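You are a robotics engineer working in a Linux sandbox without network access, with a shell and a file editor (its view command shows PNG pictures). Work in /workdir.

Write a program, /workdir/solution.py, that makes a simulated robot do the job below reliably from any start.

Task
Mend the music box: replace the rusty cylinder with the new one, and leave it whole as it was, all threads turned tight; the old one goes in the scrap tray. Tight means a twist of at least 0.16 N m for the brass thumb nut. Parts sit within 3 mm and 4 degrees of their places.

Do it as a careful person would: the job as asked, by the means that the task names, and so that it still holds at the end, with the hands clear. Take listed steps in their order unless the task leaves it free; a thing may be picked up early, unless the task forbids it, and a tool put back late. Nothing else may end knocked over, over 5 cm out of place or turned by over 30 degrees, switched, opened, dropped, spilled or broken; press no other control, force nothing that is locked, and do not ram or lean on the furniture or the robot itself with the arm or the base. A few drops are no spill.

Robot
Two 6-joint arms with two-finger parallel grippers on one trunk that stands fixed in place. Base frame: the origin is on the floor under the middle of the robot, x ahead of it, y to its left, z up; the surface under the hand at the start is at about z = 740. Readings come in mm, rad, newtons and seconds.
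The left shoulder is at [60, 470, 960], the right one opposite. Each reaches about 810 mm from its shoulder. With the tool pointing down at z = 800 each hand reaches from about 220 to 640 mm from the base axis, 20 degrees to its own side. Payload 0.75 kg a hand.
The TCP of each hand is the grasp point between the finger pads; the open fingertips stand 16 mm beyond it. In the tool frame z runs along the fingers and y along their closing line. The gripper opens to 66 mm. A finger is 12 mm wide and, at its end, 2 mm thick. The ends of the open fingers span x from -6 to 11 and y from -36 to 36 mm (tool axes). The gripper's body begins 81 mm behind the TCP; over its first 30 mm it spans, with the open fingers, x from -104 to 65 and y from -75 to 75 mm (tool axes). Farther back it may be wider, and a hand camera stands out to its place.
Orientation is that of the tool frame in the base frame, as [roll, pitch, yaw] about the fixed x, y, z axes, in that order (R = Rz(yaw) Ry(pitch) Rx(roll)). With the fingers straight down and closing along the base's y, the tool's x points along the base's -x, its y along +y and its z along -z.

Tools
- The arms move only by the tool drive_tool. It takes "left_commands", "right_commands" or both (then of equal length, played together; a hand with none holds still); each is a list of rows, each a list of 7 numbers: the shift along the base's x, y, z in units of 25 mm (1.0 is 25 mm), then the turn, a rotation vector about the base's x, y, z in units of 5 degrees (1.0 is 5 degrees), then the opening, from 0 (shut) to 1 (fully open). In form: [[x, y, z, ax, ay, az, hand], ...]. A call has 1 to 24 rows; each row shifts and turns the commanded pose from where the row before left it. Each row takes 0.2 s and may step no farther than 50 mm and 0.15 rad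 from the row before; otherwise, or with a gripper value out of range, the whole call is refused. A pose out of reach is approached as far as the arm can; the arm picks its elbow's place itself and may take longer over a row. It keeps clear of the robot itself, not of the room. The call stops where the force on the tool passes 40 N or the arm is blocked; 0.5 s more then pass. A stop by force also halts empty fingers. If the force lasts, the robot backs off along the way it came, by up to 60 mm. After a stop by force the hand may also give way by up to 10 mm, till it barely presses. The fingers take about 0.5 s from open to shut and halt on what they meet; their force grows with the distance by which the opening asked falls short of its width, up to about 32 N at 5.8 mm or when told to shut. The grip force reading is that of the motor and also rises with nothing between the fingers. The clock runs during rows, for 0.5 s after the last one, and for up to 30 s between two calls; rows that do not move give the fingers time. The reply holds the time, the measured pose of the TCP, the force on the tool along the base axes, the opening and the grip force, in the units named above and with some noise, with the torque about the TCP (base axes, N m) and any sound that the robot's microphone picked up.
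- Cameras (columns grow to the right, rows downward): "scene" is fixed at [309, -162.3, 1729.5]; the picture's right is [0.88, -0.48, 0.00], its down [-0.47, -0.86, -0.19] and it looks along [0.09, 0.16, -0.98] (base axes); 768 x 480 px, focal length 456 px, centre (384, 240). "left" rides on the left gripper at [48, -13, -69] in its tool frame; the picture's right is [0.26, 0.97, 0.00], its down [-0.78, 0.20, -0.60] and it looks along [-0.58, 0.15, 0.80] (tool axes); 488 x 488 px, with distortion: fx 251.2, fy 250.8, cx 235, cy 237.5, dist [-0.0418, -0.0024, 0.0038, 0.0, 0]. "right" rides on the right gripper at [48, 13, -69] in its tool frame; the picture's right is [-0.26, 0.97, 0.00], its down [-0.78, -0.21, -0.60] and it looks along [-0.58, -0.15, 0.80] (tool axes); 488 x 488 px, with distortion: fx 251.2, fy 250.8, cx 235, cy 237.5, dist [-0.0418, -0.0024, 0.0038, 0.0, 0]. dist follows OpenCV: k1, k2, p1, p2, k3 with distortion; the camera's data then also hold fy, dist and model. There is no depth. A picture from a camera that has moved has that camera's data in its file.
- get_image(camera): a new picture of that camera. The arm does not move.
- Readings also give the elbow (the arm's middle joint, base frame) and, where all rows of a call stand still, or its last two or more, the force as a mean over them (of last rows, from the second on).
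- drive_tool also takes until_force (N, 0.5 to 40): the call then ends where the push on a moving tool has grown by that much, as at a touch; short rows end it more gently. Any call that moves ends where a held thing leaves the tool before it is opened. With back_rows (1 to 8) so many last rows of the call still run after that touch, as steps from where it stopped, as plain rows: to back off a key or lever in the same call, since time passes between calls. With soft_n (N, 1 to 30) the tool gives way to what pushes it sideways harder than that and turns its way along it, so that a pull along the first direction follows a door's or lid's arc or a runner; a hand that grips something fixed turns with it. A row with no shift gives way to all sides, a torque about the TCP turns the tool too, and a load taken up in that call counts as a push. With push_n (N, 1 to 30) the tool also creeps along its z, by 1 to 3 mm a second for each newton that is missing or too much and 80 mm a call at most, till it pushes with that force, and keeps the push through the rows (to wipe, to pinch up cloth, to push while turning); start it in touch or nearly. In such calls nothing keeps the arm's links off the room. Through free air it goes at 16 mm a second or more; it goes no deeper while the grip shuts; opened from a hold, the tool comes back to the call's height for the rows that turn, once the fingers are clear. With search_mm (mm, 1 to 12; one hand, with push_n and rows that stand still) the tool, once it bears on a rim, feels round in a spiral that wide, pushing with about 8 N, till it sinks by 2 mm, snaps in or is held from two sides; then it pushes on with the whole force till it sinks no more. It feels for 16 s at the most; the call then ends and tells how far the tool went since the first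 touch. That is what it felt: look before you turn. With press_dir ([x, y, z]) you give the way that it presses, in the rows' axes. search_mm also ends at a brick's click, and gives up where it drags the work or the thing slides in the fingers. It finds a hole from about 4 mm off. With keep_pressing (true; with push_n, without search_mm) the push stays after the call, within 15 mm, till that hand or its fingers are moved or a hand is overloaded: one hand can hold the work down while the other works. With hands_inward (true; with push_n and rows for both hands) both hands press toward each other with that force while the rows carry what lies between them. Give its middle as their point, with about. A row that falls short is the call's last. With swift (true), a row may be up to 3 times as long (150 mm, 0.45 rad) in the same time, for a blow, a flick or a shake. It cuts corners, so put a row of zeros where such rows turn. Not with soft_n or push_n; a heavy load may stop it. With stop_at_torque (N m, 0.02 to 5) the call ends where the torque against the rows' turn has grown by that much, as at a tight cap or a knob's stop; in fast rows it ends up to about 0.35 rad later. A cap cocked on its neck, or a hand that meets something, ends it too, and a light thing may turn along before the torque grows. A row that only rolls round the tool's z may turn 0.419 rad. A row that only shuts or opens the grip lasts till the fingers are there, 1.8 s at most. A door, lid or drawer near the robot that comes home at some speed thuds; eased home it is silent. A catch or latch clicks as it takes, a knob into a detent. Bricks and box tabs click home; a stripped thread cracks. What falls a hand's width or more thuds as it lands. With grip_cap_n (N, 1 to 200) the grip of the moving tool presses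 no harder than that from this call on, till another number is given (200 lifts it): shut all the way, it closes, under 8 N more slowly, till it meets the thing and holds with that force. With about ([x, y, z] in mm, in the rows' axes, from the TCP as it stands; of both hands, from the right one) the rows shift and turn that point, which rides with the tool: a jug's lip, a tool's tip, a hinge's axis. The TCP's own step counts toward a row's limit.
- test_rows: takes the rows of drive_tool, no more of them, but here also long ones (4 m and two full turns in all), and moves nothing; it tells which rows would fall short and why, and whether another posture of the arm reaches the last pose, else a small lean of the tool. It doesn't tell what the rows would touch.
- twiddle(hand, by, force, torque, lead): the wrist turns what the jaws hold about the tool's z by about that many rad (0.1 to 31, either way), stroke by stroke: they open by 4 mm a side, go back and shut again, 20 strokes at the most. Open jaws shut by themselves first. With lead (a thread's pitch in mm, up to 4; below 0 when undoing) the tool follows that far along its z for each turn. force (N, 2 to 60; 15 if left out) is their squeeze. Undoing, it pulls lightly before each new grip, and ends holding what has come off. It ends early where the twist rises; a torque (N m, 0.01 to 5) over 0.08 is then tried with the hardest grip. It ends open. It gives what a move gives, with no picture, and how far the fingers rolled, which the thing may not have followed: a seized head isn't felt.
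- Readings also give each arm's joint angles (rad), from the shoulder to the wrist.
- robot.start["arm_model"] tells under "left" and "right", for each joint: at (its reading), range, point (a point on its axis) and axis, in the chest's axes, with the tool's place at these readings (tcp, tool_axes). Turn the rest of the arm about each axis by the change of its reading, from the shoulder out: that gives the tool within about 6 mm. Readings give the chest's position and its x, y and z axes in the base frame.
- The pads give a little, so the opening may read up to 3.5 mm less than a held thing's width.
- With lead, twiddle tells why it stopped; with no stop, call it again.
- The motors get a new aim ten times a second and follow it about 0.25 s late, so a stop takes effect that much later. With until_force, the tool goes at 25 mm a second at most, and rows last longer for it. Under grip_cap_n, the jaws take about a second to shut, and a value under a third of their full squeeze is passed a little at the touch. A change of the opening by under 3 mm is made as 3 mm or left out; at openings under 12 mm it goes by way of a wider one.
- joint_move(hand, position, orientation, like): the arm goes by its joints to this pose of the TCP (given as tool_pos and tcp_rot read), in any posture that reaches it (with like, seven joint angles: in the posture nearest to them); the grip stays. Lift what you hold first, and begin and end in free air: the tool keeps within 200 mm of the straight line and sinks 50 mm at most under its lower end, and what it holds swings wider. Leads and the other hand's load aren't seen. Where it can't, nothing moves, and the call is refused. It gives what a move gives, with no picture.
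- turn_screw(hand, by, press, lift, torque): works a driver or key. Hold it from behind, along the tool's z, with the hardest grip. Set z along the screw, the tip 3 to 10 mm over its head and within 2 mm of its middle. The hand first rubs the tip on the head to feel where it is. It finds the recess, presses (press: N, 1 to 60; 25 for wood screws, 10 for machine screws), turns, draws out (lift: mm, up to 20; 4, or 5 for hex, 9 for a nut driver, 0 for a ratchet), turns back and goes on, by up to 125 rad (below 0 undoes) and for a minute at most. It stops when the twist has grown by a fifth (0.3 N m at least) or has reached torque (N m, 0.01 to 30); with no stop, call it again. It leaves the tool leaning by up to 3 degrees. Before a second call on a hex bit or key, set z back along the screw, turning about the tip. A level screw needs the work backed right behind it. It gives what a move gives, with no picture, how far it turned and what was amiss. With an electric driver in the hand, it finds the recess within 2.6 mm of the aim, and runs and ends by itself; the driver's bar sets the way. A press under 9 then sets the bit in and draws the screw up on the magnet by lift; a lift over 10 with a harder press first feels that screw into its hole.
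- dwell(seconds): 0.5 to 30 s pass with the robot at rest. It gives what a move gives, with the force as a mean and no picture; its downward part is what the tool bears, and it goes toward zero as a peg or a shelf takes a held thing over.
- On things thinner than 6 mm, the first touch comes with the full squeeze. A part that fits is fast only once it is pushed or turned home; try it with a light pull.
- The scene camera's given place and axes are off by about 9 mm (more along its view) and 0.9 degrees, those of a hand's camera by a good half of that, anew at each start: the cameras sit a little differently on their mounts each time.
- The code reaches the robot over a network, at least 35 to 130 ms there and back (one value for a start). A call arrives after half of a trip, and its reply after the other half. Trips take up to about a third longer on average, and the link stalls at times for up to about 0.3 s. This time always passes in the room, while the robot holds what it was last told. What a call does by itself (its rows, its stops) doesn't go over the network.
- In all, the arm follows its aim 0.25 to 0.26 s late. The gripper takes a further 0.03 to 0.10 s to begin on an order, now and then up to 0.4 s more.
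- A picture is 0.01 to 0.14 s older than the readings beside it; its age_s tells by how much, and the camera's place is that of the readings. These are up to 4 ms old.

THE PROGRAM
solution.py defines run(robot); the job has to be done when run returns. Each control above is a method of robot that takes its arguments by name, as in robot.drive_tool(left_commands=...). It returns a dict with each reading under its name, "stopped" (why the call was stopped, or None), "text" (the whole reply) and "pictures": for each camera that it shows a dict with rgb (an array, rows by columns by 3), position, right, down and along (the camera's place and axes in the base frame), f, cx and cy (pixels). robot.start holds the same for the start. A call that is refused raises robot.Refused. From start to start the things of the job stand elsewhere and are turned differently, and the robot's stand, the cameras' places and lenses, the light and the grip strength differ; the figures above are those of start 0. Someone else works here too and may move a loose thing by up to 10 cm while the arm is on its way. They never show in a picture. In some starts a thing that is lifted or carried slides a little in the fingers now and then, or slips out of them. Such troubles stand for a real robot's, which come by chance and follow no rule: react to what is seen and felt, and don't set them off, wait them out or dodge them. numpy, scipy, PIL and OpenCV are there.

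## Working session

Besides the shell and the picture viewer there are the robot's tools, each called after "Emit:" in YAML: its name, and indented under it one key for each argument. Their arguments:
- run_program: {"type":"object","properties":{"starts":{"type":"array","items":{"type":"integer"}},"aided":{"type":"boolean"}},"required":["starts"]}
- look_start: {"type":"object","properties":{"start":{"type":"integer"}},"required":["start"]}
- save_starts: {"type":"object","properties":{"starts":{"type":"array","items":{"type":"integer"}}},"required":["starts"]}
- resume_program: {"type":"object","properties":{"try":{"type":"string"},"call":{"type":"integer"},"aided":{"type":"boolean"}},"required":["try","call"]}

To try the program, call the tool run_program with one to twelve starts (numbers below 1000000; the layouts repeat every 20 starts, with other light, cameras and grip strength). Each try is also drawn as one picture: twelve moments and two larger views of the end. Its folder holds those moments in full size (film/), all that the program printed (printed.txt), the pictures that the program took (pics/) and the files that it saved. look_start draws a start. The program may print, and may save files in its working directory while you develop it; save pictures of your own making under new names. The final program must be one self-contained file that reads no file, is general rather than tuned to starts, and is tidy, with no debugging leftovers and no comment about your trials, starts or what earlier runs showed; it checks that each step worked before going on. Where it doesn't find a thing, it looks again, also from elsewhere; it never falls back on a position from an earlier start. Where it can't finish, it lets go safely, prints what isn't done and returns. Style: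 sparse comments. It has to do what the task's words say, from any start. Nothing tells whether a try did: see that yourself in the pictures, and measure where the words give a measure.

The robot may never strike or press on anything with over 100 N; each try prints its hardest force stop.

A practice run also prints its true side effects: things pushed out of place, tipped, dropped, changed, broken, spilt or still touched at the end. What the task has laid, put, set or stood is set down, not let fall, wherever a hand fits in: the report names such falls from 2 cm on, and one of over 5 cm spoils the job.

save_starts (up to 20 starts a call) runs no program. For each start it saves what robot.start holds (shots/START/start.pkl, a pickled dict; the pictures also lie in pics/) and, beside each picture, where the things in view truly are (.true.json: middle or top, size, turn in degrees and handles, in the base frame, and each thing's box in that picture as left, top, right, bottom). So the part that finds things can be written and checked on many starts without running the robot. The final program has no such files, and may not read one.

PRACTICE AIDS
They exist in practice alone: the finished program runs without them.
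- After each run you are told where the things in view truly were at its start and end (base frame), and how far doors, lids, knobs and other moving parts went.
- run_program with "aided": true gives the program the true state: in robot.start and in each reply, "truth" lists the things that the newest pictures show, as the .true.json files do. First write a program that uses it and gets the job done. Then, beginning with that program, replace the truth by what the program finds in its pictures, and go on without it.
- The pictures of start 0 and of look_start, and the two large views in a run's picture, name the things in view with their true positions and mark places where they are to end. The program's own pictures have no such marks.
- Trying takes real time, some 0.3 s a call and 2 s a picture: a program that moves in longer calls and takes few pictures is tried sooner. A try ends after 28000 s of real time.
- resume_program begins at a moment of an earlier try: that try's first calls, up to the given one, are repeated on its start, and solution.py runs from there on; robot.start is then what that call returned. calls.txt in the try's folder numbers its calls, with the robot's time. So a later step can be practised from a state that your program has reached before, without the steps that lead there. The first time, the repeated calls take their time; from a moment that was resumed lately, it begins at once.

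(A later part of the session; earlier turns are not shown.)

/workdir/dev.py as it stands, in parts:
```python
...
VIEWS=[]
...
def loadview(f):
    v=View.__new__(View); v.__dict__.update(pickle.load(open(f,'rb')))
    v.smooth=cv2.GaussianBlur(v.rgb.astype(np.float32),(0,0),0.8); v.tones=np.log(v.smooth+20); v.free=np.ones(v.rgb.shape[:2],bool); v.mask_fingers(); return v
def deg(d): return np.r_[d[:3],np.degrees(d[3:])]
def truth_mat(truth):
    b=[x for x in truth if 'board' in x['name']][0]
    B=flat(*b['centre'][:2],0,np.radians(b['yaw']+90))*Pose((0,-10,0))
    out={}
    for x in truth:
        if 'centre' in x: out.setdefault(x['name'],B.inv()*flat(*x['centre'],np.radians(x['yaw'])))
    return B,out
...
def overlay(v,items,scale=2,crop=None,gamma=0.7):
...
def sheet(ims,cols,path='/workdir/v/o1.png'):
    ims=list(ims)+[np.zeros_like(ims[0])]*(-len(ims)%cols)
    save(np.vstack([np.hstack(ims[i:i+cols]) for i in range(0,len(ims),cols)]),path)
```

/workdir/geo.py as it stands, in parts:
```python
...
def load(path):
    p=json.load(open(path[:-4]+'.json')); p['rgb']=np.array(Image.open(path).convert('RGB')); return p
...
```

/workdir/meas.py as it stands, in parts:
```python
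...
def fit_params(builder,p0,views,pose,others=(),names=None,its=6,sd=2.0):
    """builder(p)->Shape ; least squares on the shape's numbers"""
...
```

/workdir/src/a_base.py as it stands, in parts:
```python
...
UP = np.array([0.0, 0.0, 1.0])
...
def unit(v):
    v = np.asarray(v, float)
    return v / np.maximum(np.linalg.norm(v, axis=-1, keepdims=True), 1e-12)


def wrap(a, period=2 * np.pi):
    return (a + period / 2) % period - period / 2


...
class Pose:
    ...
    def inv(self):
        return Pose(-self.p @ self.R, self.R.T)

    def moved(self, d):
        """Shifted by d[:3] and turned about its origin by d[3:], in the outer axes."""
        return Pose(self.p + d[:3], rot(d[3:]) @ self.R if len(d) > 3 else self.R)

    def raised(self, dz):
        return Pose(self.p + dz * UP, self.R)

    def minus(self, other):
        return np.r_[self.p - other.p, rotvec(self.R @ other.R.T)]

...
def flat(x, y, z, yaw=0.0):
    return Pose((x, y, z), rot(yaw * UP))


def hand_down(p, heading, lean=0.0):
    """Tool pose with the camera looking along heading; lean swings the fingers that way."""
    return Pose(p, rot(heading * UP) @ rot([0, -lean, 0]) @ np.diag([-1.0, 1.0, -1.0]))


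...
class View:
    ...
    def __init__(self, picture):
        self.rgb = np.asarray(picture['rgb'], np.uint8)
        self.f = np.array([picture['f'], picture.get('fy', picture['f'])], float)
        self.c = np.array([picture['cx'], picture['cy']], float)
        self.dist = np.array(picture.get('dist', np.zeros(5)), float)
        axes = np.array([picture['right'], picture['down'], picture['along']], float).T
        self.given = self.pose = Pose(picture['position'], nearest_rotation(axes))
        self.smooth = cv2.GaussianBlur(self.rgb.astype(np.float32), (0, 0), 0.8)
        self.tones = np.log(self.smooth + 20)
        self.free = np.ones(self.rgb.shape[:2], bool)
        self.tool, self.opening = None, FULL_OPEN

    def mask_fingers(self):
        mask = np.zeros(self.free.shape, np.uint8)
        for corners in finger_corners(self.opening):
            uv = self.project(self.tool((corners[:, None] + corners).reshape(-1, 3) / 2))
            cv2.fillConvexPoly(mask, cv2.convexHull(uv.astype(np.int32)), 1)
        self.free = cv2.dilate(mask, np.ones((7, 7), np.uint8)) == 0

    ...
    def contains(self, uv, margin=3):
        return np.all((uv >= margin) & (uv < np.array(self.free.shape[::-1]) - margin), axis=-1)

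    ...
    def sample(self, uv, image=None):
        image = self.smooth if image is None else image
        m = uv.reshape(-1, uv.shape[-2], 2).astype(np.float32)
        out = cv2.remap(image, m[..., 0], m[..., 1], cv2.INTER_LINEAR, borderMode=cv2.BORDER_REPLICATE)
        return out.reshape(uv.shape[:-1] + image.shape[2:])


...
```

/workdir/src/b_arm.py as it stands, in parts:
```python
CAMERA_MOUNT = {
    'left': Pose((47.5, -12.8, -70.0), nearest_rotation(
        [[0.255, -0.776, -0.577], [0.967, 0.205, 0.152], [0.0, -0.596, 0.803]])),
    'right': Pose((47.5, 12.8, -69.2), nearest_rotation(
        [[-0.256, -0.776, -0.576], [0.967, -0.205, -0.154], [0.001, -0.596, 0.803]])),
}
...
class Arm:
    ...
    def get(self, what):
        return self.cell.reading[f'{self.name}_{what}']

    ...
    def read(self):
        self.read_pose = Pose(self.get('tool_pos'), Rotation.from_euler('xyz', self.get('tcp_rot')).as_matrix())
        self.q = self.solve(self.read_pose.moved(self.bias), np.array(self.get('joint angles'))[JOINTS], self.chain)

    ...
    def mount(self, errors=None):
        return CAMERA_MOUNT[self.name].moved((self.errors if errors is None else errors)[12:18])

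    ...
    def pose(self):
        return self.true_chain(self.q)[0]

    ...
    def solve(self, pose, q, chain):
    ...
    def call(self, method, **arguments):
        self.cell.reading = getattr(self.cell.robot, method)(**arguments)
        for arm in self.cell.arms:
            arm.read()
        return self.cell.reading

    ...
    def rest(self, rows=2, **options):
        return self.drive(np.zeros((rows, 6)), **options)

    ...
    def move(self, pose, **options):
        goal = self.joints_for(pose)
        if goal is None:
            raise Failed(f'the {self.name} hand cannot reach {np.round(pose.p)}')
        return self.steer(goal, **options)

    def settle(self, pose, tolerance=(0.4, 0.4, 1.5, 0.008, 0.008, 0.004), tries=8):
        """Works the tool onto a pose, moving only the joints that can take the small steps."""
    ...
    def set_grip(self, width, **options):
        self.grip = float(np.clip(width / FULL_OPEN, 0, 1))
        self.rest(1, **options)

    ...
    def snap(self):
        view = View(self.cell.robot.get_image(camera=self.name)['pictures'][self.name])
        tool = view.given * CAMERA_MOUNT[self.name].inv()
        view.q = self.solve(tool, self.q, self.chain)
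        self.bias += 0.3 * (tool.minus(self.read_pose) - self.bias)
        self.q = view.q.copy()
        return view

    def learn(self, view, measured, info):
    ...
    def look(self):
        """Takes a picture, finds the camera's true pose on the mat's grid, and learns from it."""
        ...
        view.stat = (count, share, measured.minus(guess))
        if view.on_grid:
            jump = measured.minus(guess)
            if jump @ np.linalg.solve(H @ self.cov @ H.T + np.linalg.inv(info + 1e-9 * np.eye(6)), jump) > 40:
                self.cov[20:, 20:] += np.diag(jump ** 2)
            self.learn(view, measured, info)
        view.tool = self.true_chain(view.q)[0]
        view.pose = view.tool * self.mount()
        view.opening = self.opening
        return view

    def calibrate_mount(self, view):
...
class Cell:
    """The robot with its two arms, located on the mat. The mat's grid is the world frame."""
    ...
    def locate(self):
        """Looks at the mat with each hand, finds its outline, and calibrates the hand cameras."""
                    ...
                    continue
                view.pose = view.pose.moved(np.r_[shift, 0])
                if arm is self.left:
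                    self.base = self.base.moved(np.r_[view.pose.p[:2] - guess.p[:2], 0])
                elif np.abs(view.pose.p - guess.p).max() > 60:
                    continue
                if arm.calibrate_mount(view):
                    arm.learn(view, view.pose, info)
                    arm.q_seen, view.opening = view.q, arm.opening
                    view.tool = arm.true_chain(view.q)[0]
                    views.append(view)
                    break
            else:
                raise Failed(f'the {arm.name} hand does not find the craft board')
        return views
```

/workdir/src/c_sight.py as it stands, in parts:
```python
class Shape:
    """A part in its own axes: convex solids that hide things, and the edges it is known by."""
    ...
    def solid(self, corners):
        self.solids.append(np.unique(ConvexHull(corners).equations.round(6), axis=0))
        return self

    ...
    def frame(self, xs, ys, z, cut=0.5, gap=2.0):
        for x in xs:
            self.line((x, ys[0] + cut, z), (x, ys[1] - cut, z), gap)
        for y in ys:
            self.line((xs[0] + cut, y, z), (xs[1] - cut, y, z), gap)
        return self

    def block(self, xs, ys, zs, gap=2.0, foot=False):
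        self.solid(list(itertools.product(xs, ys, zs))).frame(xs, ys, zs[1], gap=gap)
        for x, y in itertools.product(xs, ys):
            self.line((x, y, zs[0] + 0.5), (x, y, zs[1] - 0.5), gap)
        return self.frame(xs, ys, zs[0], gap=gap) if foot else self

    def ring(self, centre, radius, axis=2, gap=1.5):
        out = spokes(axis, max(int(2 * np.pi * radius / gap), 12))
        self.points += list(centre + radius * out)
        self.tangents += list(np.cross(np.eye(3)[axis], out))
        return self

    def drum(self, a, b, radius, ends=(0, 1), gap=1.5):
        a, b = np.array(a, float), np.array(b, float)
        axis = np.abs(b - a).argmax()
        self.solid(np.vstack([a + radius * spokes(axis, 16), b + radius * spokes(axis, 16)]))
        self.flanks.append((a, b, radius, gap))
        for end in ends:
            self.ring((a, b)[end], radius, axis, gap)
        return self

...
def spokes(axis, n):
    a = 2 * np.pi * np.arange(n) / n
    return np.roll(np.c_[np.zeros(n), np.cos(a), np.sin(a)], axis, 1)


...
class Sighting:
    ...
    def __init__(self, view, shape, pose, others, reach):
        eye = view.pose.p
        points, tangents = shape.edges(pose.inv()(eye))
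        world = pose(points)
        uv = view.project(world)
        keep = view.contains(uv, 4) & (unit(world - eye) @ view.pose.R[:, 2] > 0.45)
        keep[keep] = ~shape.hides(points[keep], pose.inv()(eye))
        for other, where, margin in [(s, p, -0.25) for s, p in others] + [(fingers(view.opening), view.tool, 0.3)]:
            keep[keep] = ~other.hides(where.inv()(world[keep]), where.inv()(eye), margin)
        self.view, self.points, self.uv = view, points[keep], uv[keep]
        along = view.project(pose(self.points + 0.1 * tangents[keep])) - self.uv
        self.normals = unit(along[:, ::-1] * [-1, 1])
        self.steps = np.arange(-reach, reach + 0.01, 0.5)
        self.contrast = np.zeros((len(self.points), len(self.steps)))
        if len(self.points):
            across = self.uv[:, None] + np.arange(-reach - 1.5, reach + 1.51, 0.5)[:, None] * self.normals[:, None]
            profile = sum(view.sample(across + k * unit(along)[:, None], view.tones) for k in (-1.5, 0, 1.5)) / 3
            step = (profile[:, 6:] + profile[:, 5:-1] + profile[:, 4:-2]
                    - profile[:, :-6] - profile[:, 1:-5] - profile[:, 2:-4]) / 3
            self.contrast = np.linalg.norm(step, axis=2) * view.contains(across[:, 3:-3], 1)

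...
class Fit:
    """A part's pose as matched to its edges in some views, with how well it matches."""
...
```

View /workdir/v/o1.png

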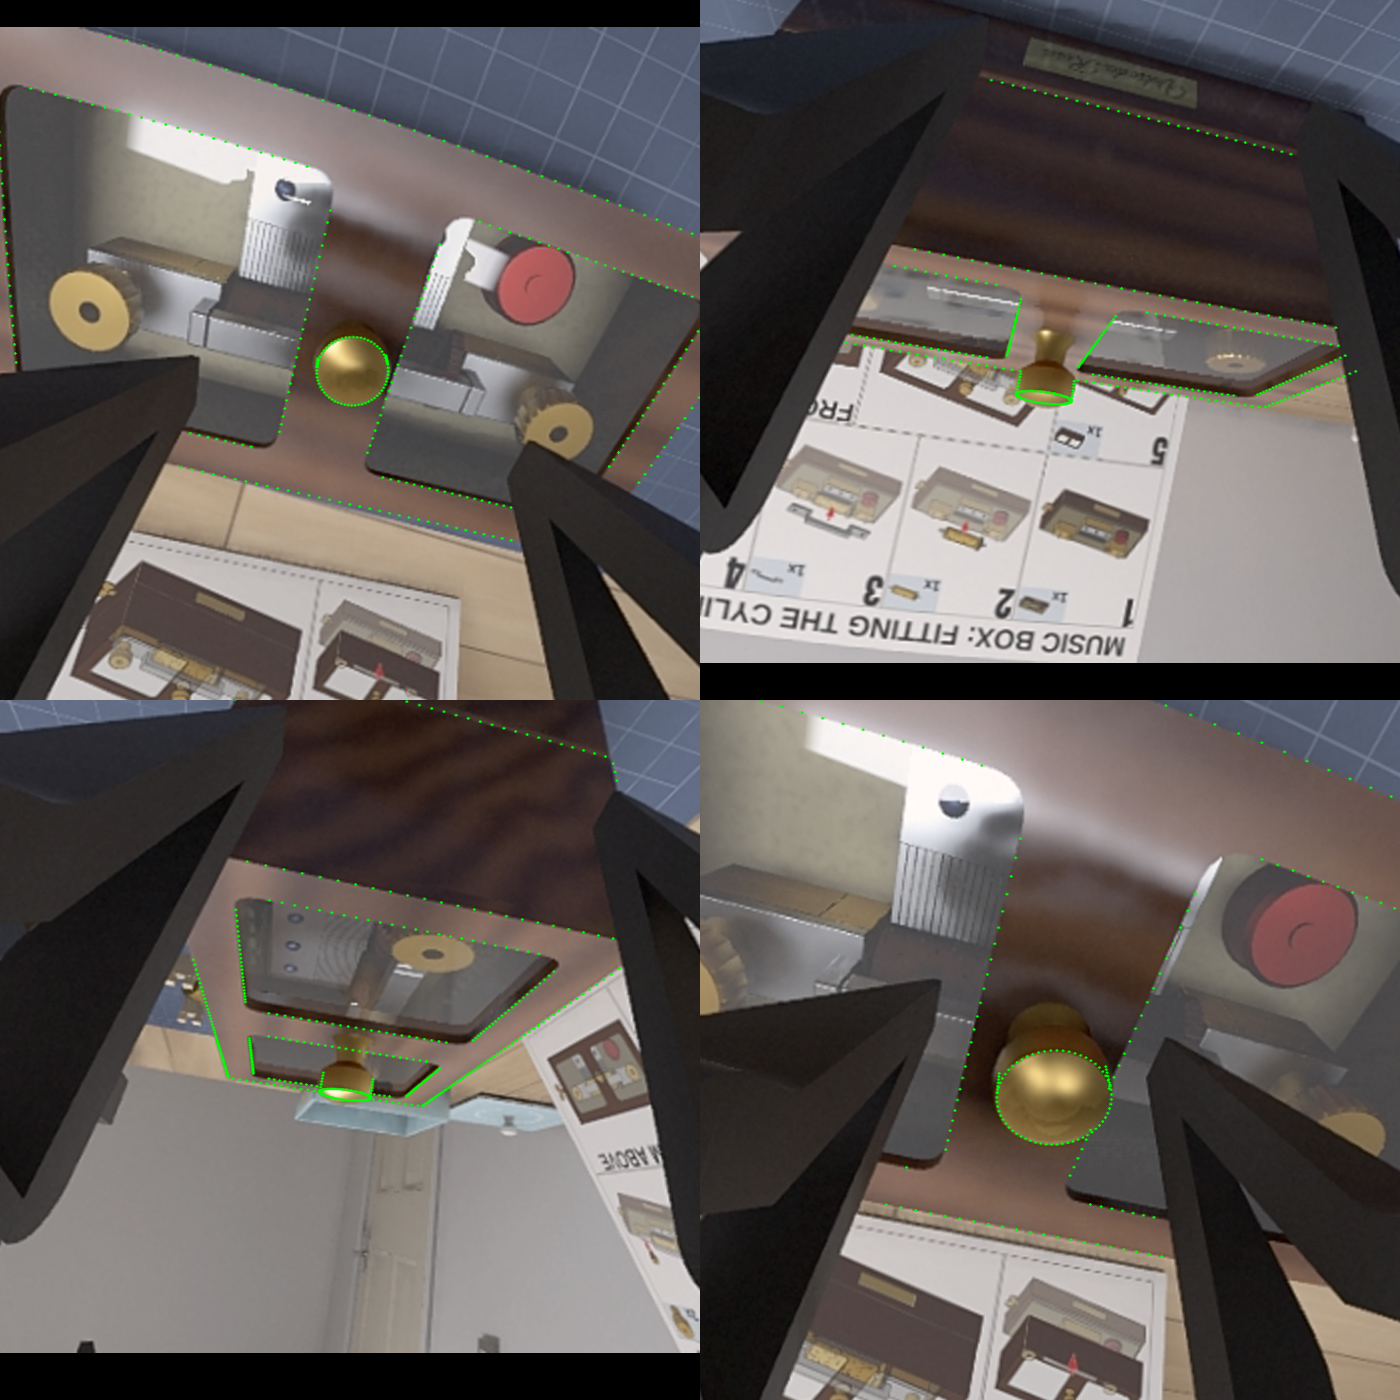

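```bash
cd /workdir; cat > src/d_parts.py <<'E'
def case_shape():
    s = Shape().block((-118.5, 118.5), (-59.6, 59.6), (0, 37.5), 5).block((-112, 112), (-51.8, 51.8), (39, 45.2), 4)
    s.block((-33, 43), (-44, -2), (67.3, 69.3), 3).block((-33, 43), (-44, -24), (45, 67.3), 3)
    s.drum((-66, -28, 45), (-66, -28, 62), 16, gap=2.5)
    for k in (-1, 0, 1):
        s.ring(np.array([5.1 + 27 * k, -34, 69.8]), 3.4)
    for k in (-1, 1):
        s.block(sorted((47 * k, 93.7 * k)), (0.3, 23.7), (45, 72), 3, foot=True)
    return s


def cover_shape():
    s = Shape().block((-119.1, 119.1), (-59.1, 59.1), (0, 70), 4, foot=True)
    for k in (-1, 1):
        s.frame(sorted((16 * k, 104 * k)), (-44, 44), 70, cut=7, gap=3)
    return s.drum((0, 0, 84), (0, 0, 91.5), 10, (1,), 1.0)


def bridge_shape():
    s = Shape().block((-53, 53), (-5.7, 5.7), (15.3, 23.5), foot=True)
    for k in (-1, 1):
        s.block(sorted((47.1 * k, 93.9 * k)), (-11.8, 11.8), (0.2, 4.6), foot=True)
        s.block(sorted((47.5 * k, 53 * k)), (-5.7, 5.7), (4.6, 23.5))
    return s


def nut_shape():
    s = Shape().drum((0, 0, 13), (0, 0, 27), 12.6, (1,), 1.0).drum((0, 0, 0), (0, 0, 13), 7.1, (0,))
    return s.ring(27 * UP, 2.9, gap=0.6)


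def cylinder_shape():
    s = Shape().drum((-33.4, 0, 0), (43.6, 0, 0), 13.2).drum((-45, 0, 0), (-40, 0, 0), 15.5)
    return s.drum((-59, 0, 0), (59, 0, 0), 2.5)


CASE, COVER, BRIDGE, NUT, CYLINDER = case_shape(), cover_shape(), bridge_shape(), nut_shape(), cylinder_shape()
COVER_SEAT, BRIDGE_SEAT, CYLINDER_SEAT = Pose((0, 0, 39)), Pose((0, 12, 72)), Pose((0, 12, 68.3))
NUT_SEATS = [Pose((-82, 12, 77)), Pose((82, 12, 77))]
E
python3 - <<'E'
s=open('/workdir/src/b_arm.py').read()
s=s.replace("""        view.q = self.solve(tool, self.q, self.chain)
""","""        view.q = self.solve(tool, self.q, self.chain)
        view.tool, view.opening = tool * CAMERA_MOUNT[self.name] * self.mount().inv(), self.opening
        view.mask_fingers()
""")
s=s.replace("""        view.opening = self.opening
        return view
""","""        return view
""")
s=s.replace("arm.q_seen, view.opening = view.q, arm.opening","arm.q_seen = view.q")
open('/workdir/src/b_arm.py','w').write(s)
E
cat >> dev.py <<'E'
class Counter:
    def __init__(s,robot,n=0): s._r=robot; s.n=n; s.start=robot.start; s.Refused=robot.Refused; s.log=[]
    def __getattr__(s,k):
        f=getattr(s._r,k)
        def g(**a):
            s.n+=1; r=f(**a)
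            if 'truth' in r: s.truth=r['truth']
            return r
        return g
def checkpoint(name,cell,*state):
    r=cell.robot; rd=cell.reading; cell.robot=None; cell.reading={k:v for k,v in rd.items() if k!='pictures'}
    pickle.dump((r.n,len(VIEWS),cell,state),open(f'ck_{name}.pkl','wb')); cell.robot=r; cell.reading=rd
    print(f'== checkpoint {name} call {r.n} t {rd["t"]}')
def restore(path,robot):
    n,nv,cell,state=pickle.load(open('/workdir/runs/'+path,'rb')); cell.robot=Counter(robot,n); VIEWS.extend([None]*nv)
    return (cell,)+state
E
cat > solution.py <<'E'
import sys; sys.path.insert(0,'/workdir')
from dev import *
def run(robot):
    B,T=truth_mat(robot.start['truth'])
    cell=Cell(Counter(robot)); vs=cell.locate()
    a=cell.left
    K=T['glazed cover']; K=flat(*K.p[:2],785,K.yaw); yaw=K.yaw
    hd=0.0
    a.move(hand_down((*K.p[:2],940),hd)); v=a.look('closed'); f=Fit([v],COVER,K,[5,5,0,0,0,.05]); K=f.pose; print(K.p,f.share)
    P=hand_down(K((0,0,91)),hd)
    a.move(P.raised(40)); a.set_grip(45); v=a.look(); f=Fit([v],COVER,K,[2,2,0,0,0,.02]); K=f.pose; print(K.p,f.share)
    P=hand_down(K((0,0,91)),hd)
    a.settle(P.raised(40)); a.move(P)
    a.set_grip(0); a.rest(3); a.move(P.raised(90),step=10)
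    Q=hand_down((0,370,876-39),hd+np.pi/2+wrap(-np.pi/2-yaw))
    a.move(Q.raised(39+90)); a.move(Q.raised(20)); a.look('park')
    s=a.move(Q.raised(-6),step=3,until_force=4); a.set_grip(66); a.move(Q.raised(80))
    C=K*COVER_SEAT.inv()
    def see(tag,C,spread=(3,3,0,0,0,.03)):
        v=a.look(tag); f=Fit([v],CASE,C,spread,[(BRIDGE,C*BRIDGE_SEAT)]+[(NUT,C*s) for s in NUT_SEATS]); print(tag,f.pose.p,f.pose.yaw,f.share,f.count); return f.pose
    G=C*hand_down((0,12,99),0)
    a.move(G.raised(70)); C=see('open',C)
    checkpoint('open',cell,C)
    G=C*hand_down((0,12,101),0)
    a.set_grip(35); a.move(G.raised(25)); a.settle(G.raised(25)); a.move(G); a.look('pre'); a.set_grip(0); a.rest(3); print(a.opening,a.get('mean force'))
    for d in (10,20,40,60):
        s=a.move(G.moved([0,d,0]),step=5); print(s,a.get('force'),a.get('torque'),deg(a.pose.minus(G))); C=see('drag',flat(*(a.pose*hand_down((0,12,101),0).inv()).p[:2],746,C.yaw),(4,4,0,0,0,.1))
    a.set_grip(40); a.move(a.pose.raised(60)); C=see('dragged',C)
    checkpoint('dragged',cell,C)
    N=C*NUT_SEATS[0]
    G=hand_down(N((0,0,23)),0)
    a.move(G.raised(70)); a.move(G.raised(25)); v=a.look('nut'); f=Fit([v],NUT,N,[2,2,1,0,0,0]); print('nut',f.pose.p-N.p,f.share); N=f.pose
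    G=hand_down(N((0,0,23)),0); a.settle(G.raised(25)); a.move(G); a.settle(G)
    checkpoint('nut',cell,C,N)
    for i in range(5):
        r=a.call('twiddle',hand='left',by=-6.28,lead=-1.0,force=20); print(r['text'][:600] if i==0 else r['text'][:250]); print(a.opening,deg(a.pose.minus(G)),a.q)
        a.grip=a.opening/66
        v=a.look('tw'); f=Fit([v],NUT,N,[2,2,4,0,0,0]); print('nut',f.pose.p-N.p,f.share)
        if a.opening<28: break
E
```

```text
(no output)
```

Emit:
run_program:
  starts: [5]
  aided: true

```text
start 5: the program ran to its end; ended at 241 s after 70 calls; force stops 0; side effects: tune bridge is still touched; tune nut is still touched; picture: runs/007_start5/film.png
truly, at the start (base frame, mm): walnut music box case middle [395.0, 128.0, 788.0], turned -85.0 degrees; new cylinder middle [319.0, -145.0, 760.0], turned 133.0 degrees; steel bridge middle [406.0, 139.0, 830.0], turned -85.0 degrees; glazed cover middle [394.0, 138.0, 832.0], turned -85.0 degrees; brass thumb nut middle [400.0, 221.0, 836.0], turned -85.0 degrees; brass thumb nut middle [413.0, 58.0, 836.0], turned -85.0 degrees; rusty cylinder middle [406.0, 139.0, 815.0], turned -85.0 degrees; scrap tray top [449.0, -162.0, 750.0], turned -88.0 degrees; scrap tray middle [449.0, -162.0, 759.0], turned -88.0 degrees; blue craft board middle [353.0, 96.0, 755.0], turned -88.0 degrees; music box leaflet middle [692.0, 96.0, 873.0], turned -86.0 degrees
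truly, at the end (base frame, mm): walnut music box case middle [384.0, 195.0, 788.0], turned -81.0 degrees; new cylinder middle [319.0, -145.0, 761.0], turned 133.0 degrees; steel bridge middle [394.0, 207.0, 830.0], turned -81.0 degrees; glazed cover middle [340.0, 453.0, 793.0], turned 1.0 degrees; brass thumb nut middle [381.0, 288.0, 840.0], turned -47.0 degrees; brass thumb nut middle [407.0, 126.0, 836.0], turned -81.0 degrees; rusty cylinder middle [394.0, 206.0, 815.0], turned -81.0 degrees; scrap tray top [449.0, -162.0, 750.0], turned -88.0 degrees; blue craft board middle [353.0, 96.0, 755.0], turned -88.0 degrees; scrap tray middle [449.0, -162.0, 759.0], turned -88.0 degrees; music box leaflet middle [692.0, 96.0, 873.0], turned -86.0 degrees
6
None [7.8, -16.1, -4.5] [0.05, 0.12, 0.23] [-7.37 12.75  0.09 -0.61 -0.22 -0.67]
drag [ 35.7   65.27 746.  ] -1.5302429184027035 0.5995663465969334 219
None [4.4, -15.3, -6.3] [0.06, -0.05, 0.17] [-8.81 31.57  0.41  0.13  0.49 -1.34]
drag [ 34.1   84.75 746.  ] -1.5452119147120498 0.6082860428506893 210
None [-0.5, -13.0, -0.7] [0.09, 0.16, 0.08] [-0.51 59.82  0.38 -0.04  0.41 -0.74]
drag [ 42.31 112.19 746.  ] -1.5389740122207733 0.5821453259963184 224
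dragged [ 42.89 112.49 746.  ] -1.541395884705727 0.646664195659013 352
== checkpoint dragged call 50 t 59.5
nut [ 1.3   0.61 -2.81] 0.6386484317783572
== checkpoint nut call 62 t 71.3
t: 117.5
left_tool_pos: [397.4, 280.4, 840.0]
left_tcp_rot: [3.11, 0.016, 3.088]
left_force: [-0.7, 0.1, 0.1]
left_mean force: [-0.16, -0.12, -0.24]
left_torque: [-0.05, 0.0, 0.0]
left_opening: 37.4
left_finger_force: 0.1
left_joint angles: [0.531, 0.323, 0.0, 1.916, -0.045, 0.904, 0.504]
left_elbow: [190.9, 392.8, 1226.0]
right_tool_pos: [287.3, -232.8, 1041.8]
right_tcp_rot: [3.14, -0.197, 3.138]
right_force: [-0.4, 0.6, 0.3]
right_mean force: [0.0, -0.09, -0.02]
right_torque: [0.01, 0.0, 0.0]
right_opening: 66.0
right_finger_force: 0.0
right_joint angles: [0.726, -0.007, 0.0, 1.653, 0.133, 
37.4 [-2.6   0.4  -3.37 -0.18  0.26 -1.64] [ 0.53  0.32  1.92 -0.04  0.9   0.51]
nut [-2.61  0.8   1.69] 0.4853212788615632
t: 149.9
left_tool_pos: [396.5, 279.2, 841.3]
left_tcp_rot: [-3.129, 0.03, -1.649]
left_force: [-0.7, 0.8, -0.2]
left_mean force: [-0.2, -0.07, -0.18]
left_torque: [-0.01, 0.02, 0.01]
left_opening: 35.6
left_finger_force: 0.0
left_joint angles: [0.53
35.6 [-3.86 -0.99 -2.01  0.1   0.54 86.92] [ 0.53  0.32  1.92 -0.04  0.91  2.05]
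nut [ 2.17 -4.25  1.13] 0.22769529352745752
t: 182.8
left_tool_pos: [395.6, 279.4, 839.7]
left_tcp_rot: [-3.133, 0.033, -1.661]
left_force: [-0.9, 0.8, -0.1]
left_mean force: [-0.15, 0.03, -0.15]
left_torque: [0.01, 0.0, 0.01]
left_opening: 35.9
left_finger_force: 0.1
left_joint angles: [0.534
35.9 [-4.94 -0.86 -3.55  0.52  0.48 86.13] [ 0.54  0.32  1.92 -0.04  0.91  2.04]
nut [ 0.9 -3.3  0.9] 0.19372584724483627
t: 241.2
left_tool_pos: [386.3, 260.2, 844.0]
left_tcp_rot: [-3.109, -0.037, 1.85]
left_force: [-3.5, -1.5, 1.7]
left_mean force: [-2.85, -1.99, -0.03]
left_torque: [0.0, 0.1, -0.16]
left_opening: 10.3
left_finger_force: 19.4
left_joint angles: [0.57
10.3 [-15.19 -20.19   0.9   -2.58   3.11 -72.79] [ 0.57  0.34  1.87  0.    0.98 -0.72]
nut [ 0.33 -1.36 -2.16] 0.1512581166221991
```

```bash
cd /workdir; head -16 runs/007_start5/printed.txt; tail -14 runs/007_start5/calls.txt; cat > show.py <<'E'
import sys
from dev import *
run=sys.argv[1]; fs=sorted(glob.glob(f'/workdir/runs/{run}*/views/*.pkl'))
idx=[int(a) for a in sys.argv[4:]]
if idx: fs=[f for f in fs if int(f[-7:-4]) in idx] if min(idx)>=0 else fs[idx[0]:]
cols=int(sys.argv[2]); sc=float(sys.argv[3]); ims=[]
for f in fs:
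    v=loadview(f); im=cv2.resize((255*(v.rgb/255.)**.75).astype(np.uint8),None,fx=sc,fy=sc,interpolation=cv2.INTER_CUBIC if sc>1 else cv2.INTER_AREA)
    cv2.putText(im,f'{f[-7:-4]} {v.tag} {v.hand[0]}',(2,12),0,.45,(255,255,0)); ims.append(im)
sheet(ims,cols)
E
python3 show.py 007 3 1 -9
```

```text
[ 43.16  50.88 785.  ] 0.6753663384208608
[ 43.42  50.86 785.  ] 0.6876018050242194
open [ 43.09  50.94 746.  ] -1.5331393954390826 0.6183432660854556 442
== checkpoint open call 28 t 39.4
11.4 [-0.65, 1.05, 3.86]
None [10.2, -13.9, -5.9] [0.13, 0.05, 0.1] [-2.26  1.23  0.1  -0.98 -0.39 -0.26]
drag [ 40.98  53.37 746.  ] -1.5318130404845607 0.5912787191508179 216
None [7.8, -16.1, -4.5] [0.05, 0.12, 0.23] [-7.37 12.75  0.09 -0.61 -0.22 -0.67]
drag [ 35.7   65.27 746.  ] -1.5302429184027035 0.5995663465969334 219
None [4.4, -15.3, -6.3] [0.06, -0.05, 0.17] [-8.81 31.57  0.41  0.13  0.49 -1.34]
drag [ 34.1   84.75 746.  ] -1.5452119147120498 0.6082860428506893 210
None [-0.5, -13.0, -0.7] [0.09, 0.16, 0.08] [-0.51 59.82  0.38 -0.04  0.41 -0.74]
drag [ 42.31 112.19 746.  ] -1.5389740122207733 0.5821453259963184 224
dragged [ 42.89 112.49 746.  ] -1.541395884705727 0.646664195659013 352
== checkpoint dragged call 50 t 59.5
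nut [ 1.3   0.61 -2.81] 0.6386484317783572
57 67.3 s drive_tool
58 68.2 s drive_tool
59 68.9 s drive_tool
60 69.7 s drive_tool
61 70.5 s drive_tool
62 71.3 s drive_tool
63 117.5 s twiddle
64 117.5 s get_image
65 149.9 s twiddle
66 149.9 s get_image
67 182.8 s twiddle
68 182.8 s get_image
69 241.2 s twiddle
70 241.3 s get_image
```

View /workdir/v/o1.png

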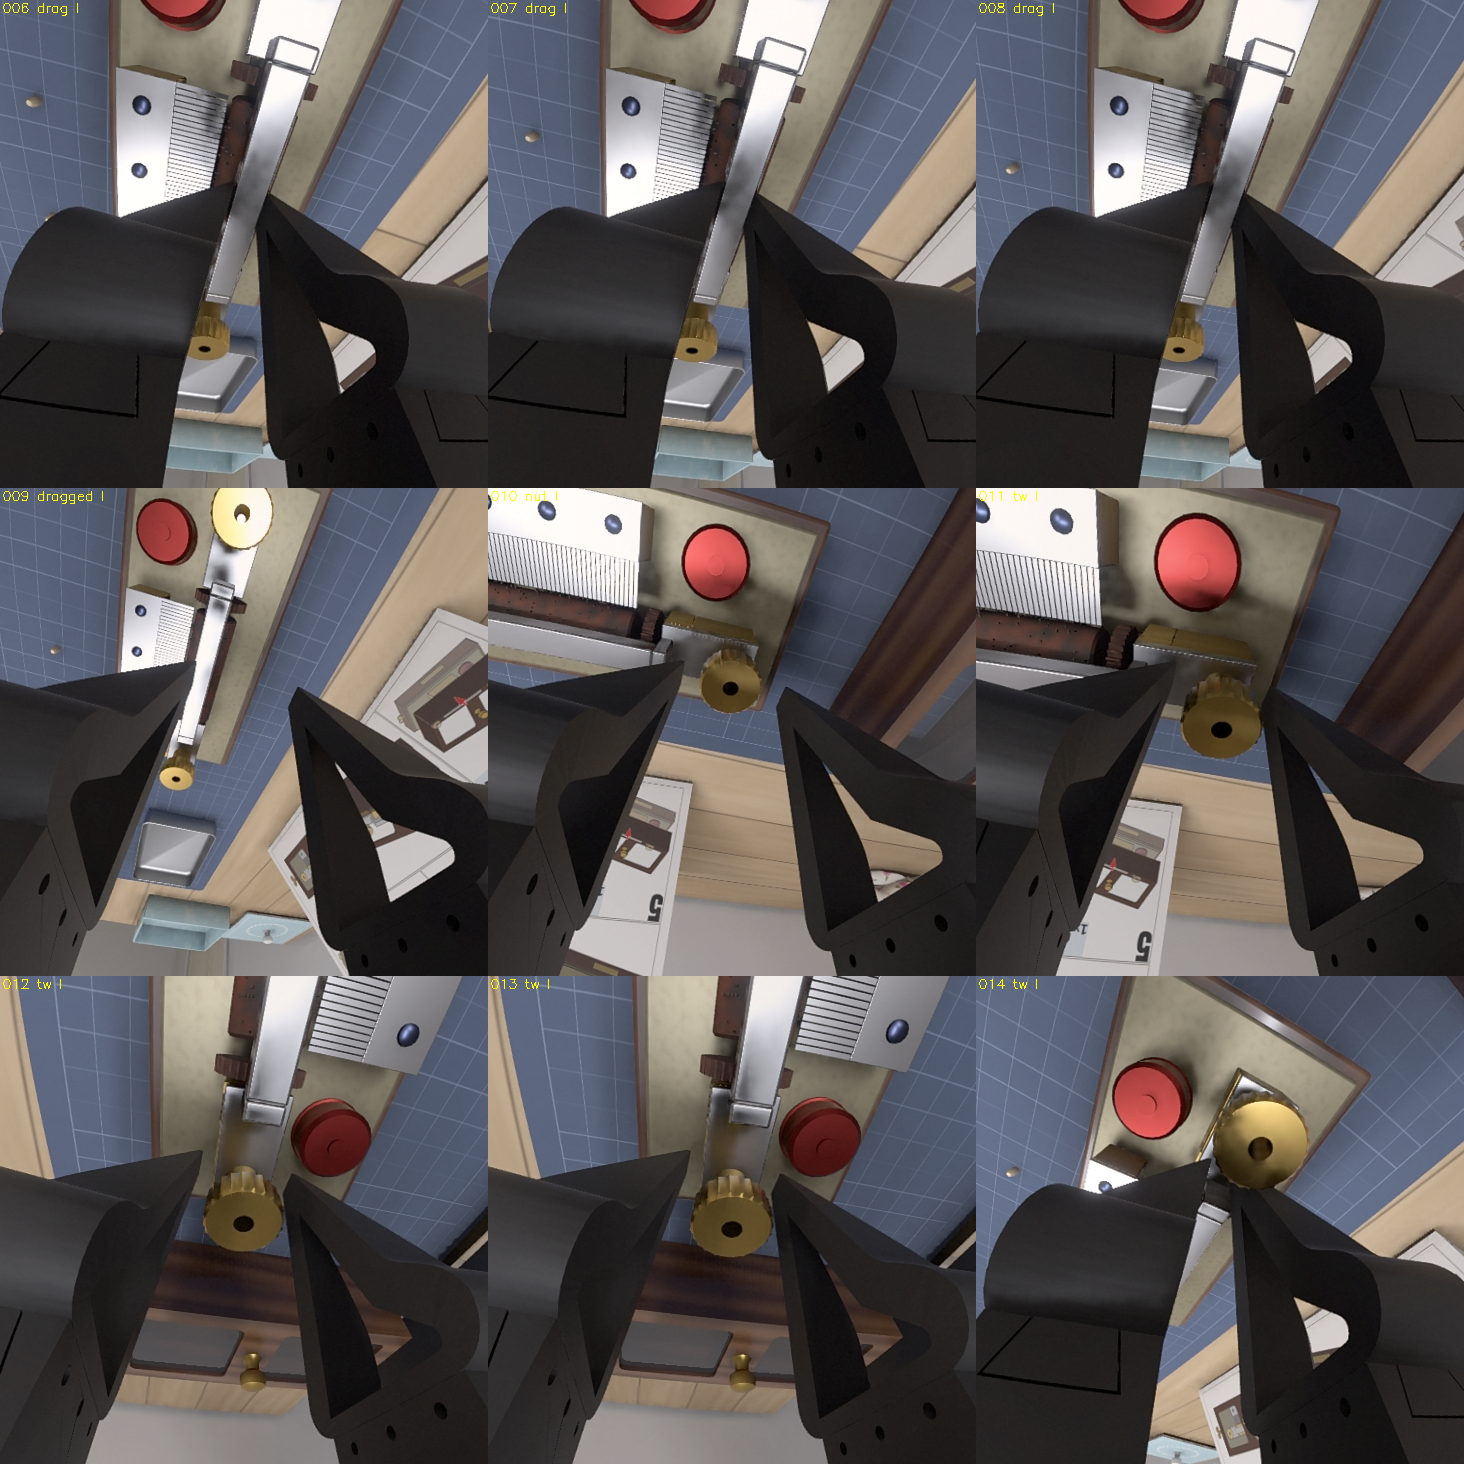

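```bash
cd /workdir; grep -v "^left_\|^right_" runs/007_start5/printed.txt | tail -22 | cut -c1-200; cat > t1.py <<'E'
from meas import *
V={i:loadview('runs/007_start5/views/%03d.pkl'%i) for i in range(9,15)}
C=flat(42.9,112.5,746,-1.5414)
def nut(p):
    return Shape().drum((0,0,p[0]),(0,0,27),p[1],(1,),1.0).ring(p[0]*UP,p[4],gap=1).drum((0,0,0),(0,0,13),p[2],(0,)).ring(27*UP,p[3],gap=.6)
ims=[]
for i,v in V.items():
    f=Fit([v],CASE,C,(6,6,0,0,0,.1),[(BRIDGE,C*BRIDGE_SEAT)]+[(NUT,C*s) for s in NUT_SEATS]); C=f.pose
    N=C*NUT_SEATS[0]; sh=nut([13,12.6,7.1,2.9,12.8])
    g=Fit([v],sh,N.raised(1.5),(.7,.7,4,0,0,0)); h=Fit([v],sh,g.pose,(2,2,3,0,0,0))
    print(i,v.stat[:2],C.p,np.degrees(C.yaw),f.share,'nut',g.pose.p-N.p,g.share,h.pose.p-N.p,h.share,h.sd[:3],'tool',v.tool.inv()(h.pose((0,0,27))))
    ims.append(overlay(v,[(sh,g.pose),(CASE,C),(BRIDGE,C*BRIDGE_SEAT)],3,(N((0,0,20)),250)))
sheet(ims,3)
E
python3 t1.py
```

```text
None [7.8, -16.1, -4.5] [0.05, 0.12, 0.23] [-7.37 12.75  0.09 -0.61 -0.22 -0.67]
drag [ 35.7   65.27 746.  ] -1.5302429184027035 0.5995663465969334 219
None [4.4, -15.3, -6.3] [0.06, -0.05, 0.17] [-8.81 31.57  0.41  0.13  0.49 -1.34]
drag [ 34.1   84.75 746.  ] -1.5452119147120498 0.6082860428506893 210
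None [-0.5, -13.0, -0.7] [0.09, 0.16, 0.08] [-0.51 59.82  0.38 -0.04  0.41 -0.74]
drag [ 42.31 112.19 746.  ] -1.5389740122207733 0.5821453259963184 224
dragged [ 42.89 112.49 746.  ] -1.541395884705727 0.646664195659013 352
== checkpoint dragged call 50 t 59.5
nut [ 1.3   0.61 -2.81] 0.6386484317783572
== checkpoint nut call 62 t 71.3
t: 117.5
37.4 [-2.6   0.4  -3.37 -0.18  0.26 -1.64] [ 0.53  0.32  1.92 -0.04  0.9   0.51]
nut [-2.61  0.8   1.69] 0.4853212788615632
t: 149.9
35.6 [-3.86 -0.99 -2.01  0.1   0.54 86.92] [ 0.53  0.32  1.92 -0.04  0.91  2.05]
nut [ 2.17 -4.25  1.13] 0.22769529352745752
t: 182.8
35.9 [-4.94 -0.86 -3.55  0.52  0.48 86.13] [ 0.54  0.32  1.92 -0.04  0.91  2.04]
nut [ 0.9 -3.3  0.9] 0.19372584724483627
t: 241.2
10.3 [-15.19 -20.19   0.9   -2.58   3.11 -72.79] [ 0.57  0.34  1.87  0.    0.98 -0.72]
nut [ 0.33 -1.36 -2.16] 0.1512581166221991
9 (np.int64(2544), np.float64(0.9914263445050663)) [ 42.86 112.48 746.  ] -88.34949630472127 0.6479432715504717 nut [-0.24  0.69 -2.79] 0.7100425708625682 [-0.24  0.71 -2.99] 0.7107066838106605 [0.06 0.06 0.66] tool [ 59.2  -16.39  61.31]
10 (np.int64(1003), np.float64(0.9785365853658536)) [ 43.15 112.62 746.  ] -88.29025887772352 0.543408107815849 nut [ 1.28  0.53 -3.19] 0.6062371787193324 [ 1.42  0.57 -3.47] 0.6063314481644905 [0.17 0.07 0.36] tool [-2.22  0.32 22.88]
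11 (np.int64(886), np.float64(0.9822616407982262)) [ 41.45 113.22 746.  ] -87.58570866223772 0.4745790640415623 nut [ 1.16  0.49 -1.03] 0.43196295112328165 [ 1.28  0.53 -1.18] 0.43294627755221704 [0.14 0.06 0.21] tool [-0.52  0.19 -9.08]
12 (np.int64(2065), np.float64(0.9658559401309635)) [ 41.05 112.77 746.  ] -87.76716410286363 0.531602077487418 nut [ 0.22 -0.81  3.15] 0.45517754929139687 [ 0.23 -0.97  3.32] 0.4595590218819536 [0.05 0.13 0.19] tool [ -0.35  -0.61 -12.28]
13 (np.int64(2063), np.float64(0.9680900985452839)) [ 40.41 112.77 746.  ] -87.56902341239403 0.5130475005525555 nut [ 0.13 -0.91  4.37] 0.463429725682589 [ 0.14 -0.97  4.44] 0.4645684383851942 [0.05 0.13 0.18] tool [ -0.45  -0.53 -14.79]
14 (np.int64(2807), np.float64(0.9746527777777778)) [ 33.57 117.36 746.  ] -83.53090046134552 0.528562896613978 nut [-0.25  0.03  2.78] 0.4961850331895463 [-0.25  0.03  2.77] 0.49680345928169933 [0.05 0.05 0.18] tool [24.46  3.55 -8.56]
```

View /workdir/v/o1.png

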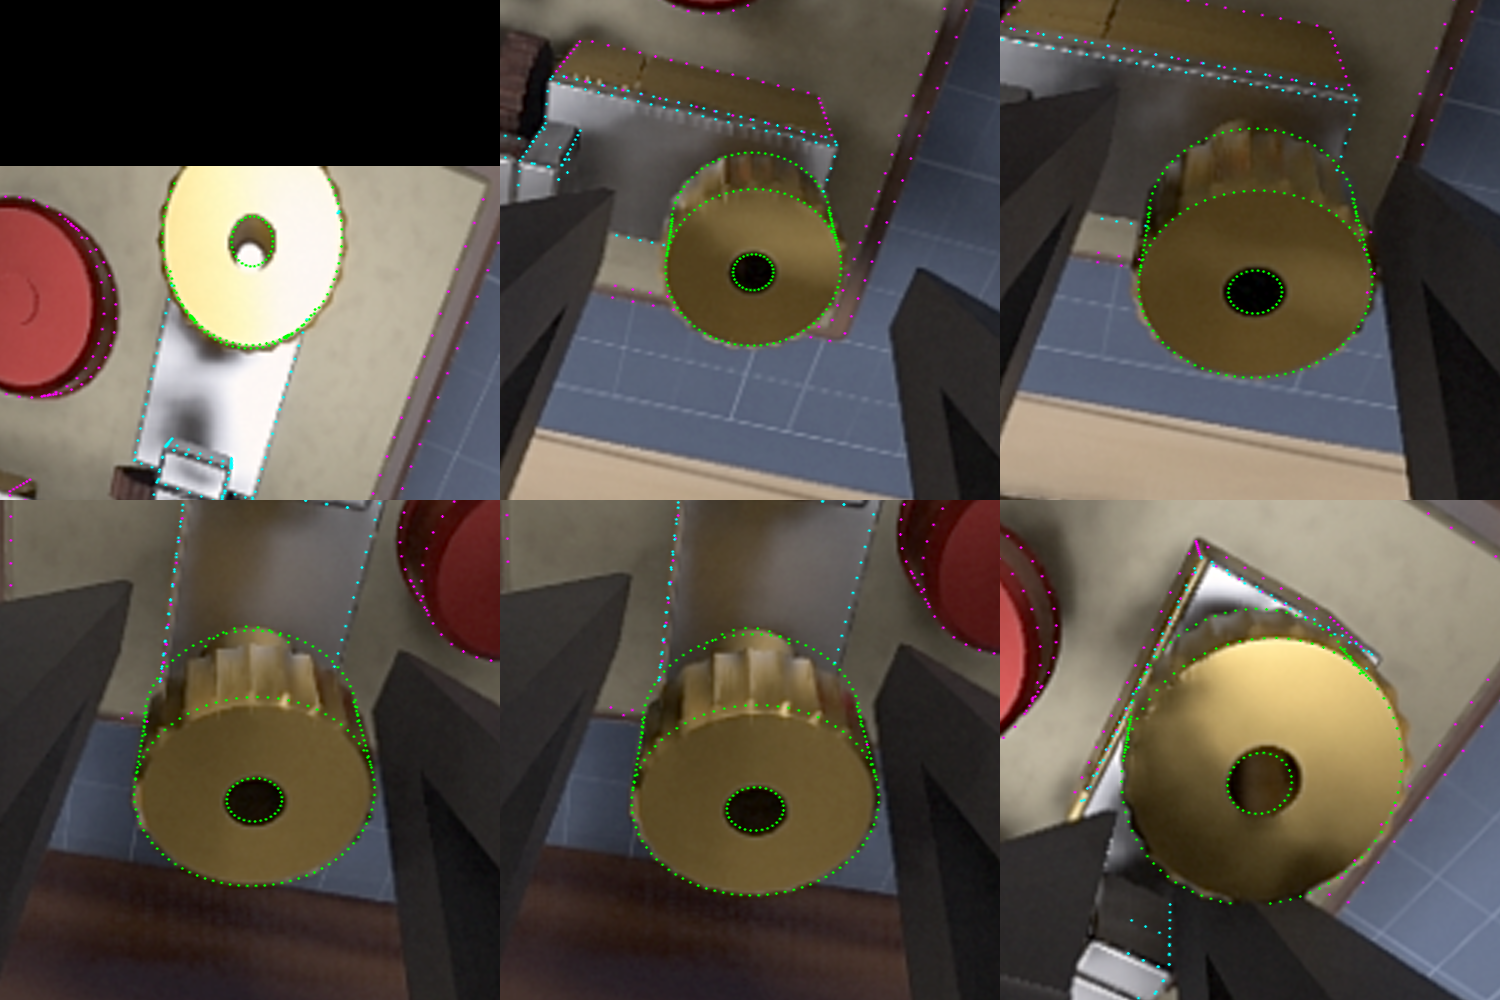

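```bash
cd /workdir; python3 - <<'E'
s=open('/workdir/src/a_base.py').read()
s=s.replace("self.tones = np.log(self.smooth + 20)","self.light = cv2.GaussianBlur(self.smooth.mean(2), (0, 0), 6) + 20")
open('/workdir/src/a_base.py','w').write(s)
s=open('/workdir/src/c_sight.py').read()
s=s.replace("unit(along)[:, None], view.tones)","unit(along)[:, None])")
s=s.replace("""            self.contrast = np.linalg.norm(step, axis=2) * view.contains(across[:, 3:-3], 1)""",
"""            across = across[:, 3:-3]
            self.contrast = np.linalg.norm(step, axis=2) / view.sample(across, view.light) * view.contains(across, 1)""")
s=s.replace("""    def drum(self, a, b, radius, ends=(0, 1), gap=1.5):""","""    def drum(self, a, b, radius, ends=(0, 1), gap=1.5):""")
open('/workdir/src/c_sight.py','w').write(s)
s=open('/workdir/dev.py').read()
s=s.replace("'tones'","'light'").replace("v.tones=np.log(v.smooth+20)","v.light=cv2.GaussianBlur(v.smooth.mean(2),(0,0),6)+20")
open('/workdir/dev.py','w').write(s)
E
cat > t1.py <<'E'
from meas import *
V={i:loadview('runs/006_start5/views/%03d.pkl'%i) for i in range(18,26)}
V.update({i:loadview('runs/007_start5/views/%03d.pkl'%i) for i in (9,10)})
def nut(p):
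    s=Shape().drum((0,0,p[0]),(0,0,p[6]-1),p[1],(),1.0).ring(p[0]*UP,p[4],gap=1).drum((0,0,0),(0,0,p[0]),p[2],(0,)).ring(p[6]*UP,p[3],gap=.6)
    return s.ring(p[6]*UP,p[5],gap=1).solid(np.vstack([p[5]*spokes(2,16)+p[6]*UP,[0,0,20]]))
C0=flat(42.92,50.86,746,-1.53515); C1=flat(42.9,112.5,746,-1.5414)
vs=[];pos={}
for i,v in V.items():
    C=C0 if i>10 else C1
    f=Fit([v],CASE,C,(2,2,0,0,0,.02),[(BRIDGE,C*BRIDGE_SEAT)]+[(NUT,C*s) for s in NUT_SEATS]); print(i,deg(f.pose.minus(C)),f.share); C=f.pose
    import copy
    for k in (0,1):
        w=copy.copy(v); vs.append(w); pos[id(w)]=C*NUT_SEATS[k]
p=fit_params(nut,[15,12.7,7,3.3,12.7,12,27],vs,lambda v:pos[id(v)],names='z0 rk neck hole rlow rtop ztop')
sh=nut(p)
C=C1;ims=[]
for i in range(9,15):
    v=loadview('runs/007_start5/views/%03d.pkl'%i)
    f=Fit([v],CASE,C,(6,6,0,0,0,.1),[(BRIDGE,C*BRIDGE_SEAT)]+[(NUT,C*s) for s in NUT_SEATS]); C=f.pose
    N=C*NUT_SEATS[0]
    g=Fit([v],sh,N.raised(1.5),(0,0,4,0,0,0)); h=Fit([v],sh,g.pose,(2,2,3,0,0,0))
    print(i,'nut',g.pose.p-N.p,g.share,h.pose.p-N.p,h.share,h.sd[:3],'tool',v.tool.inv()(h.pose((0,0,27))))
    ims.append(overlay(v,[(sh,h.pose),(CASE,C),(BRIDGE,C*BRIDGE_SEAT)],3,(N((0,0,20)),200)))
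sheet(ims,3)
E
python3 t1.py
```

```text
18 [ 0.01 -0.06  0.    0.    0.    0.16] 0.5683334534149632
19 [ 0.15 -0.03  0.    0.    0.    0.11] 0.5748412251584952
20 [ 0.03 -0.    0.    0.    0.   -0.01] 0.5389653480156661
21 [-0.04  0.07  0.    0.    0.    0.08] 0.5333171239292096
22 [ 0.07 -0.38  0.    0.    0.    0.03] 0.561707570692306
23 [-0.18 -0.05  0.    0.    0.   -0.14] 0.5273835941389371
24 [-0.2  -0.16  0.    0.    0.   -0.16] 0.5869573506193607
25 [0.13 0.12 0.   0.   0.   0.12] 0.583869053989335
9 [-0.06 -0.09  0.    0.    0.   -0.04] 0.607117379699502
10 [0.22 0.09 0.   0.   0.   0.01] 0.522760011288853
share 0.6046885177891397
z0=15.95(0.08) rk=13.19(0.04) neck=7.37(0.06) hole=3.15(0.03) rlow=13.11(0.03) rtop=12.30(0.02) ztop=26.84(0.03)
9 nut [0.   0.   0.79] 0.5180413774211926 [-0.03  0.49 -1.41] 0.6246592178120877 [0.06 0.07 0.66] tool [ 58.93 -16.21  59.72]
10 nut [ 0.    0.   -0.34] 0.5998823942459683 [ 0.02  0.07 -0.43] 0.6046154547672948 [0.17 0.08 0.37] tool [-0.8  -0.2  19.86]
11 nut [0.  0.  0.8] 0.548093851152182 [-0.01  0.18  0.76] 0.5972125448551614 [0.13 0.05 0.19] tool [  0.79  -0.25 -11.02]
12 nut [0.   0.   2.73] 0.613703139442194 [-0.14  0.25  2.37] 0.635267017804867 [0.05 0.13 0.19] tool [ -1.54  -0.14 -11.32]
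13 nut [0.   0.   3.84] 0.594813608625468 [-0.18  0.2   3.56] 0.6135300366014108 [0.05 0.13 0.18] tool [ -1.64  -0.07 -13.9 ]
14 nut [0.  0.  2.6] 0.3454018895980226 [-0.32  0.63  4.24] 0.5067129914509609 [0.06 0.05 0.18] tool [ 24.98   3.53 -10.02]
```

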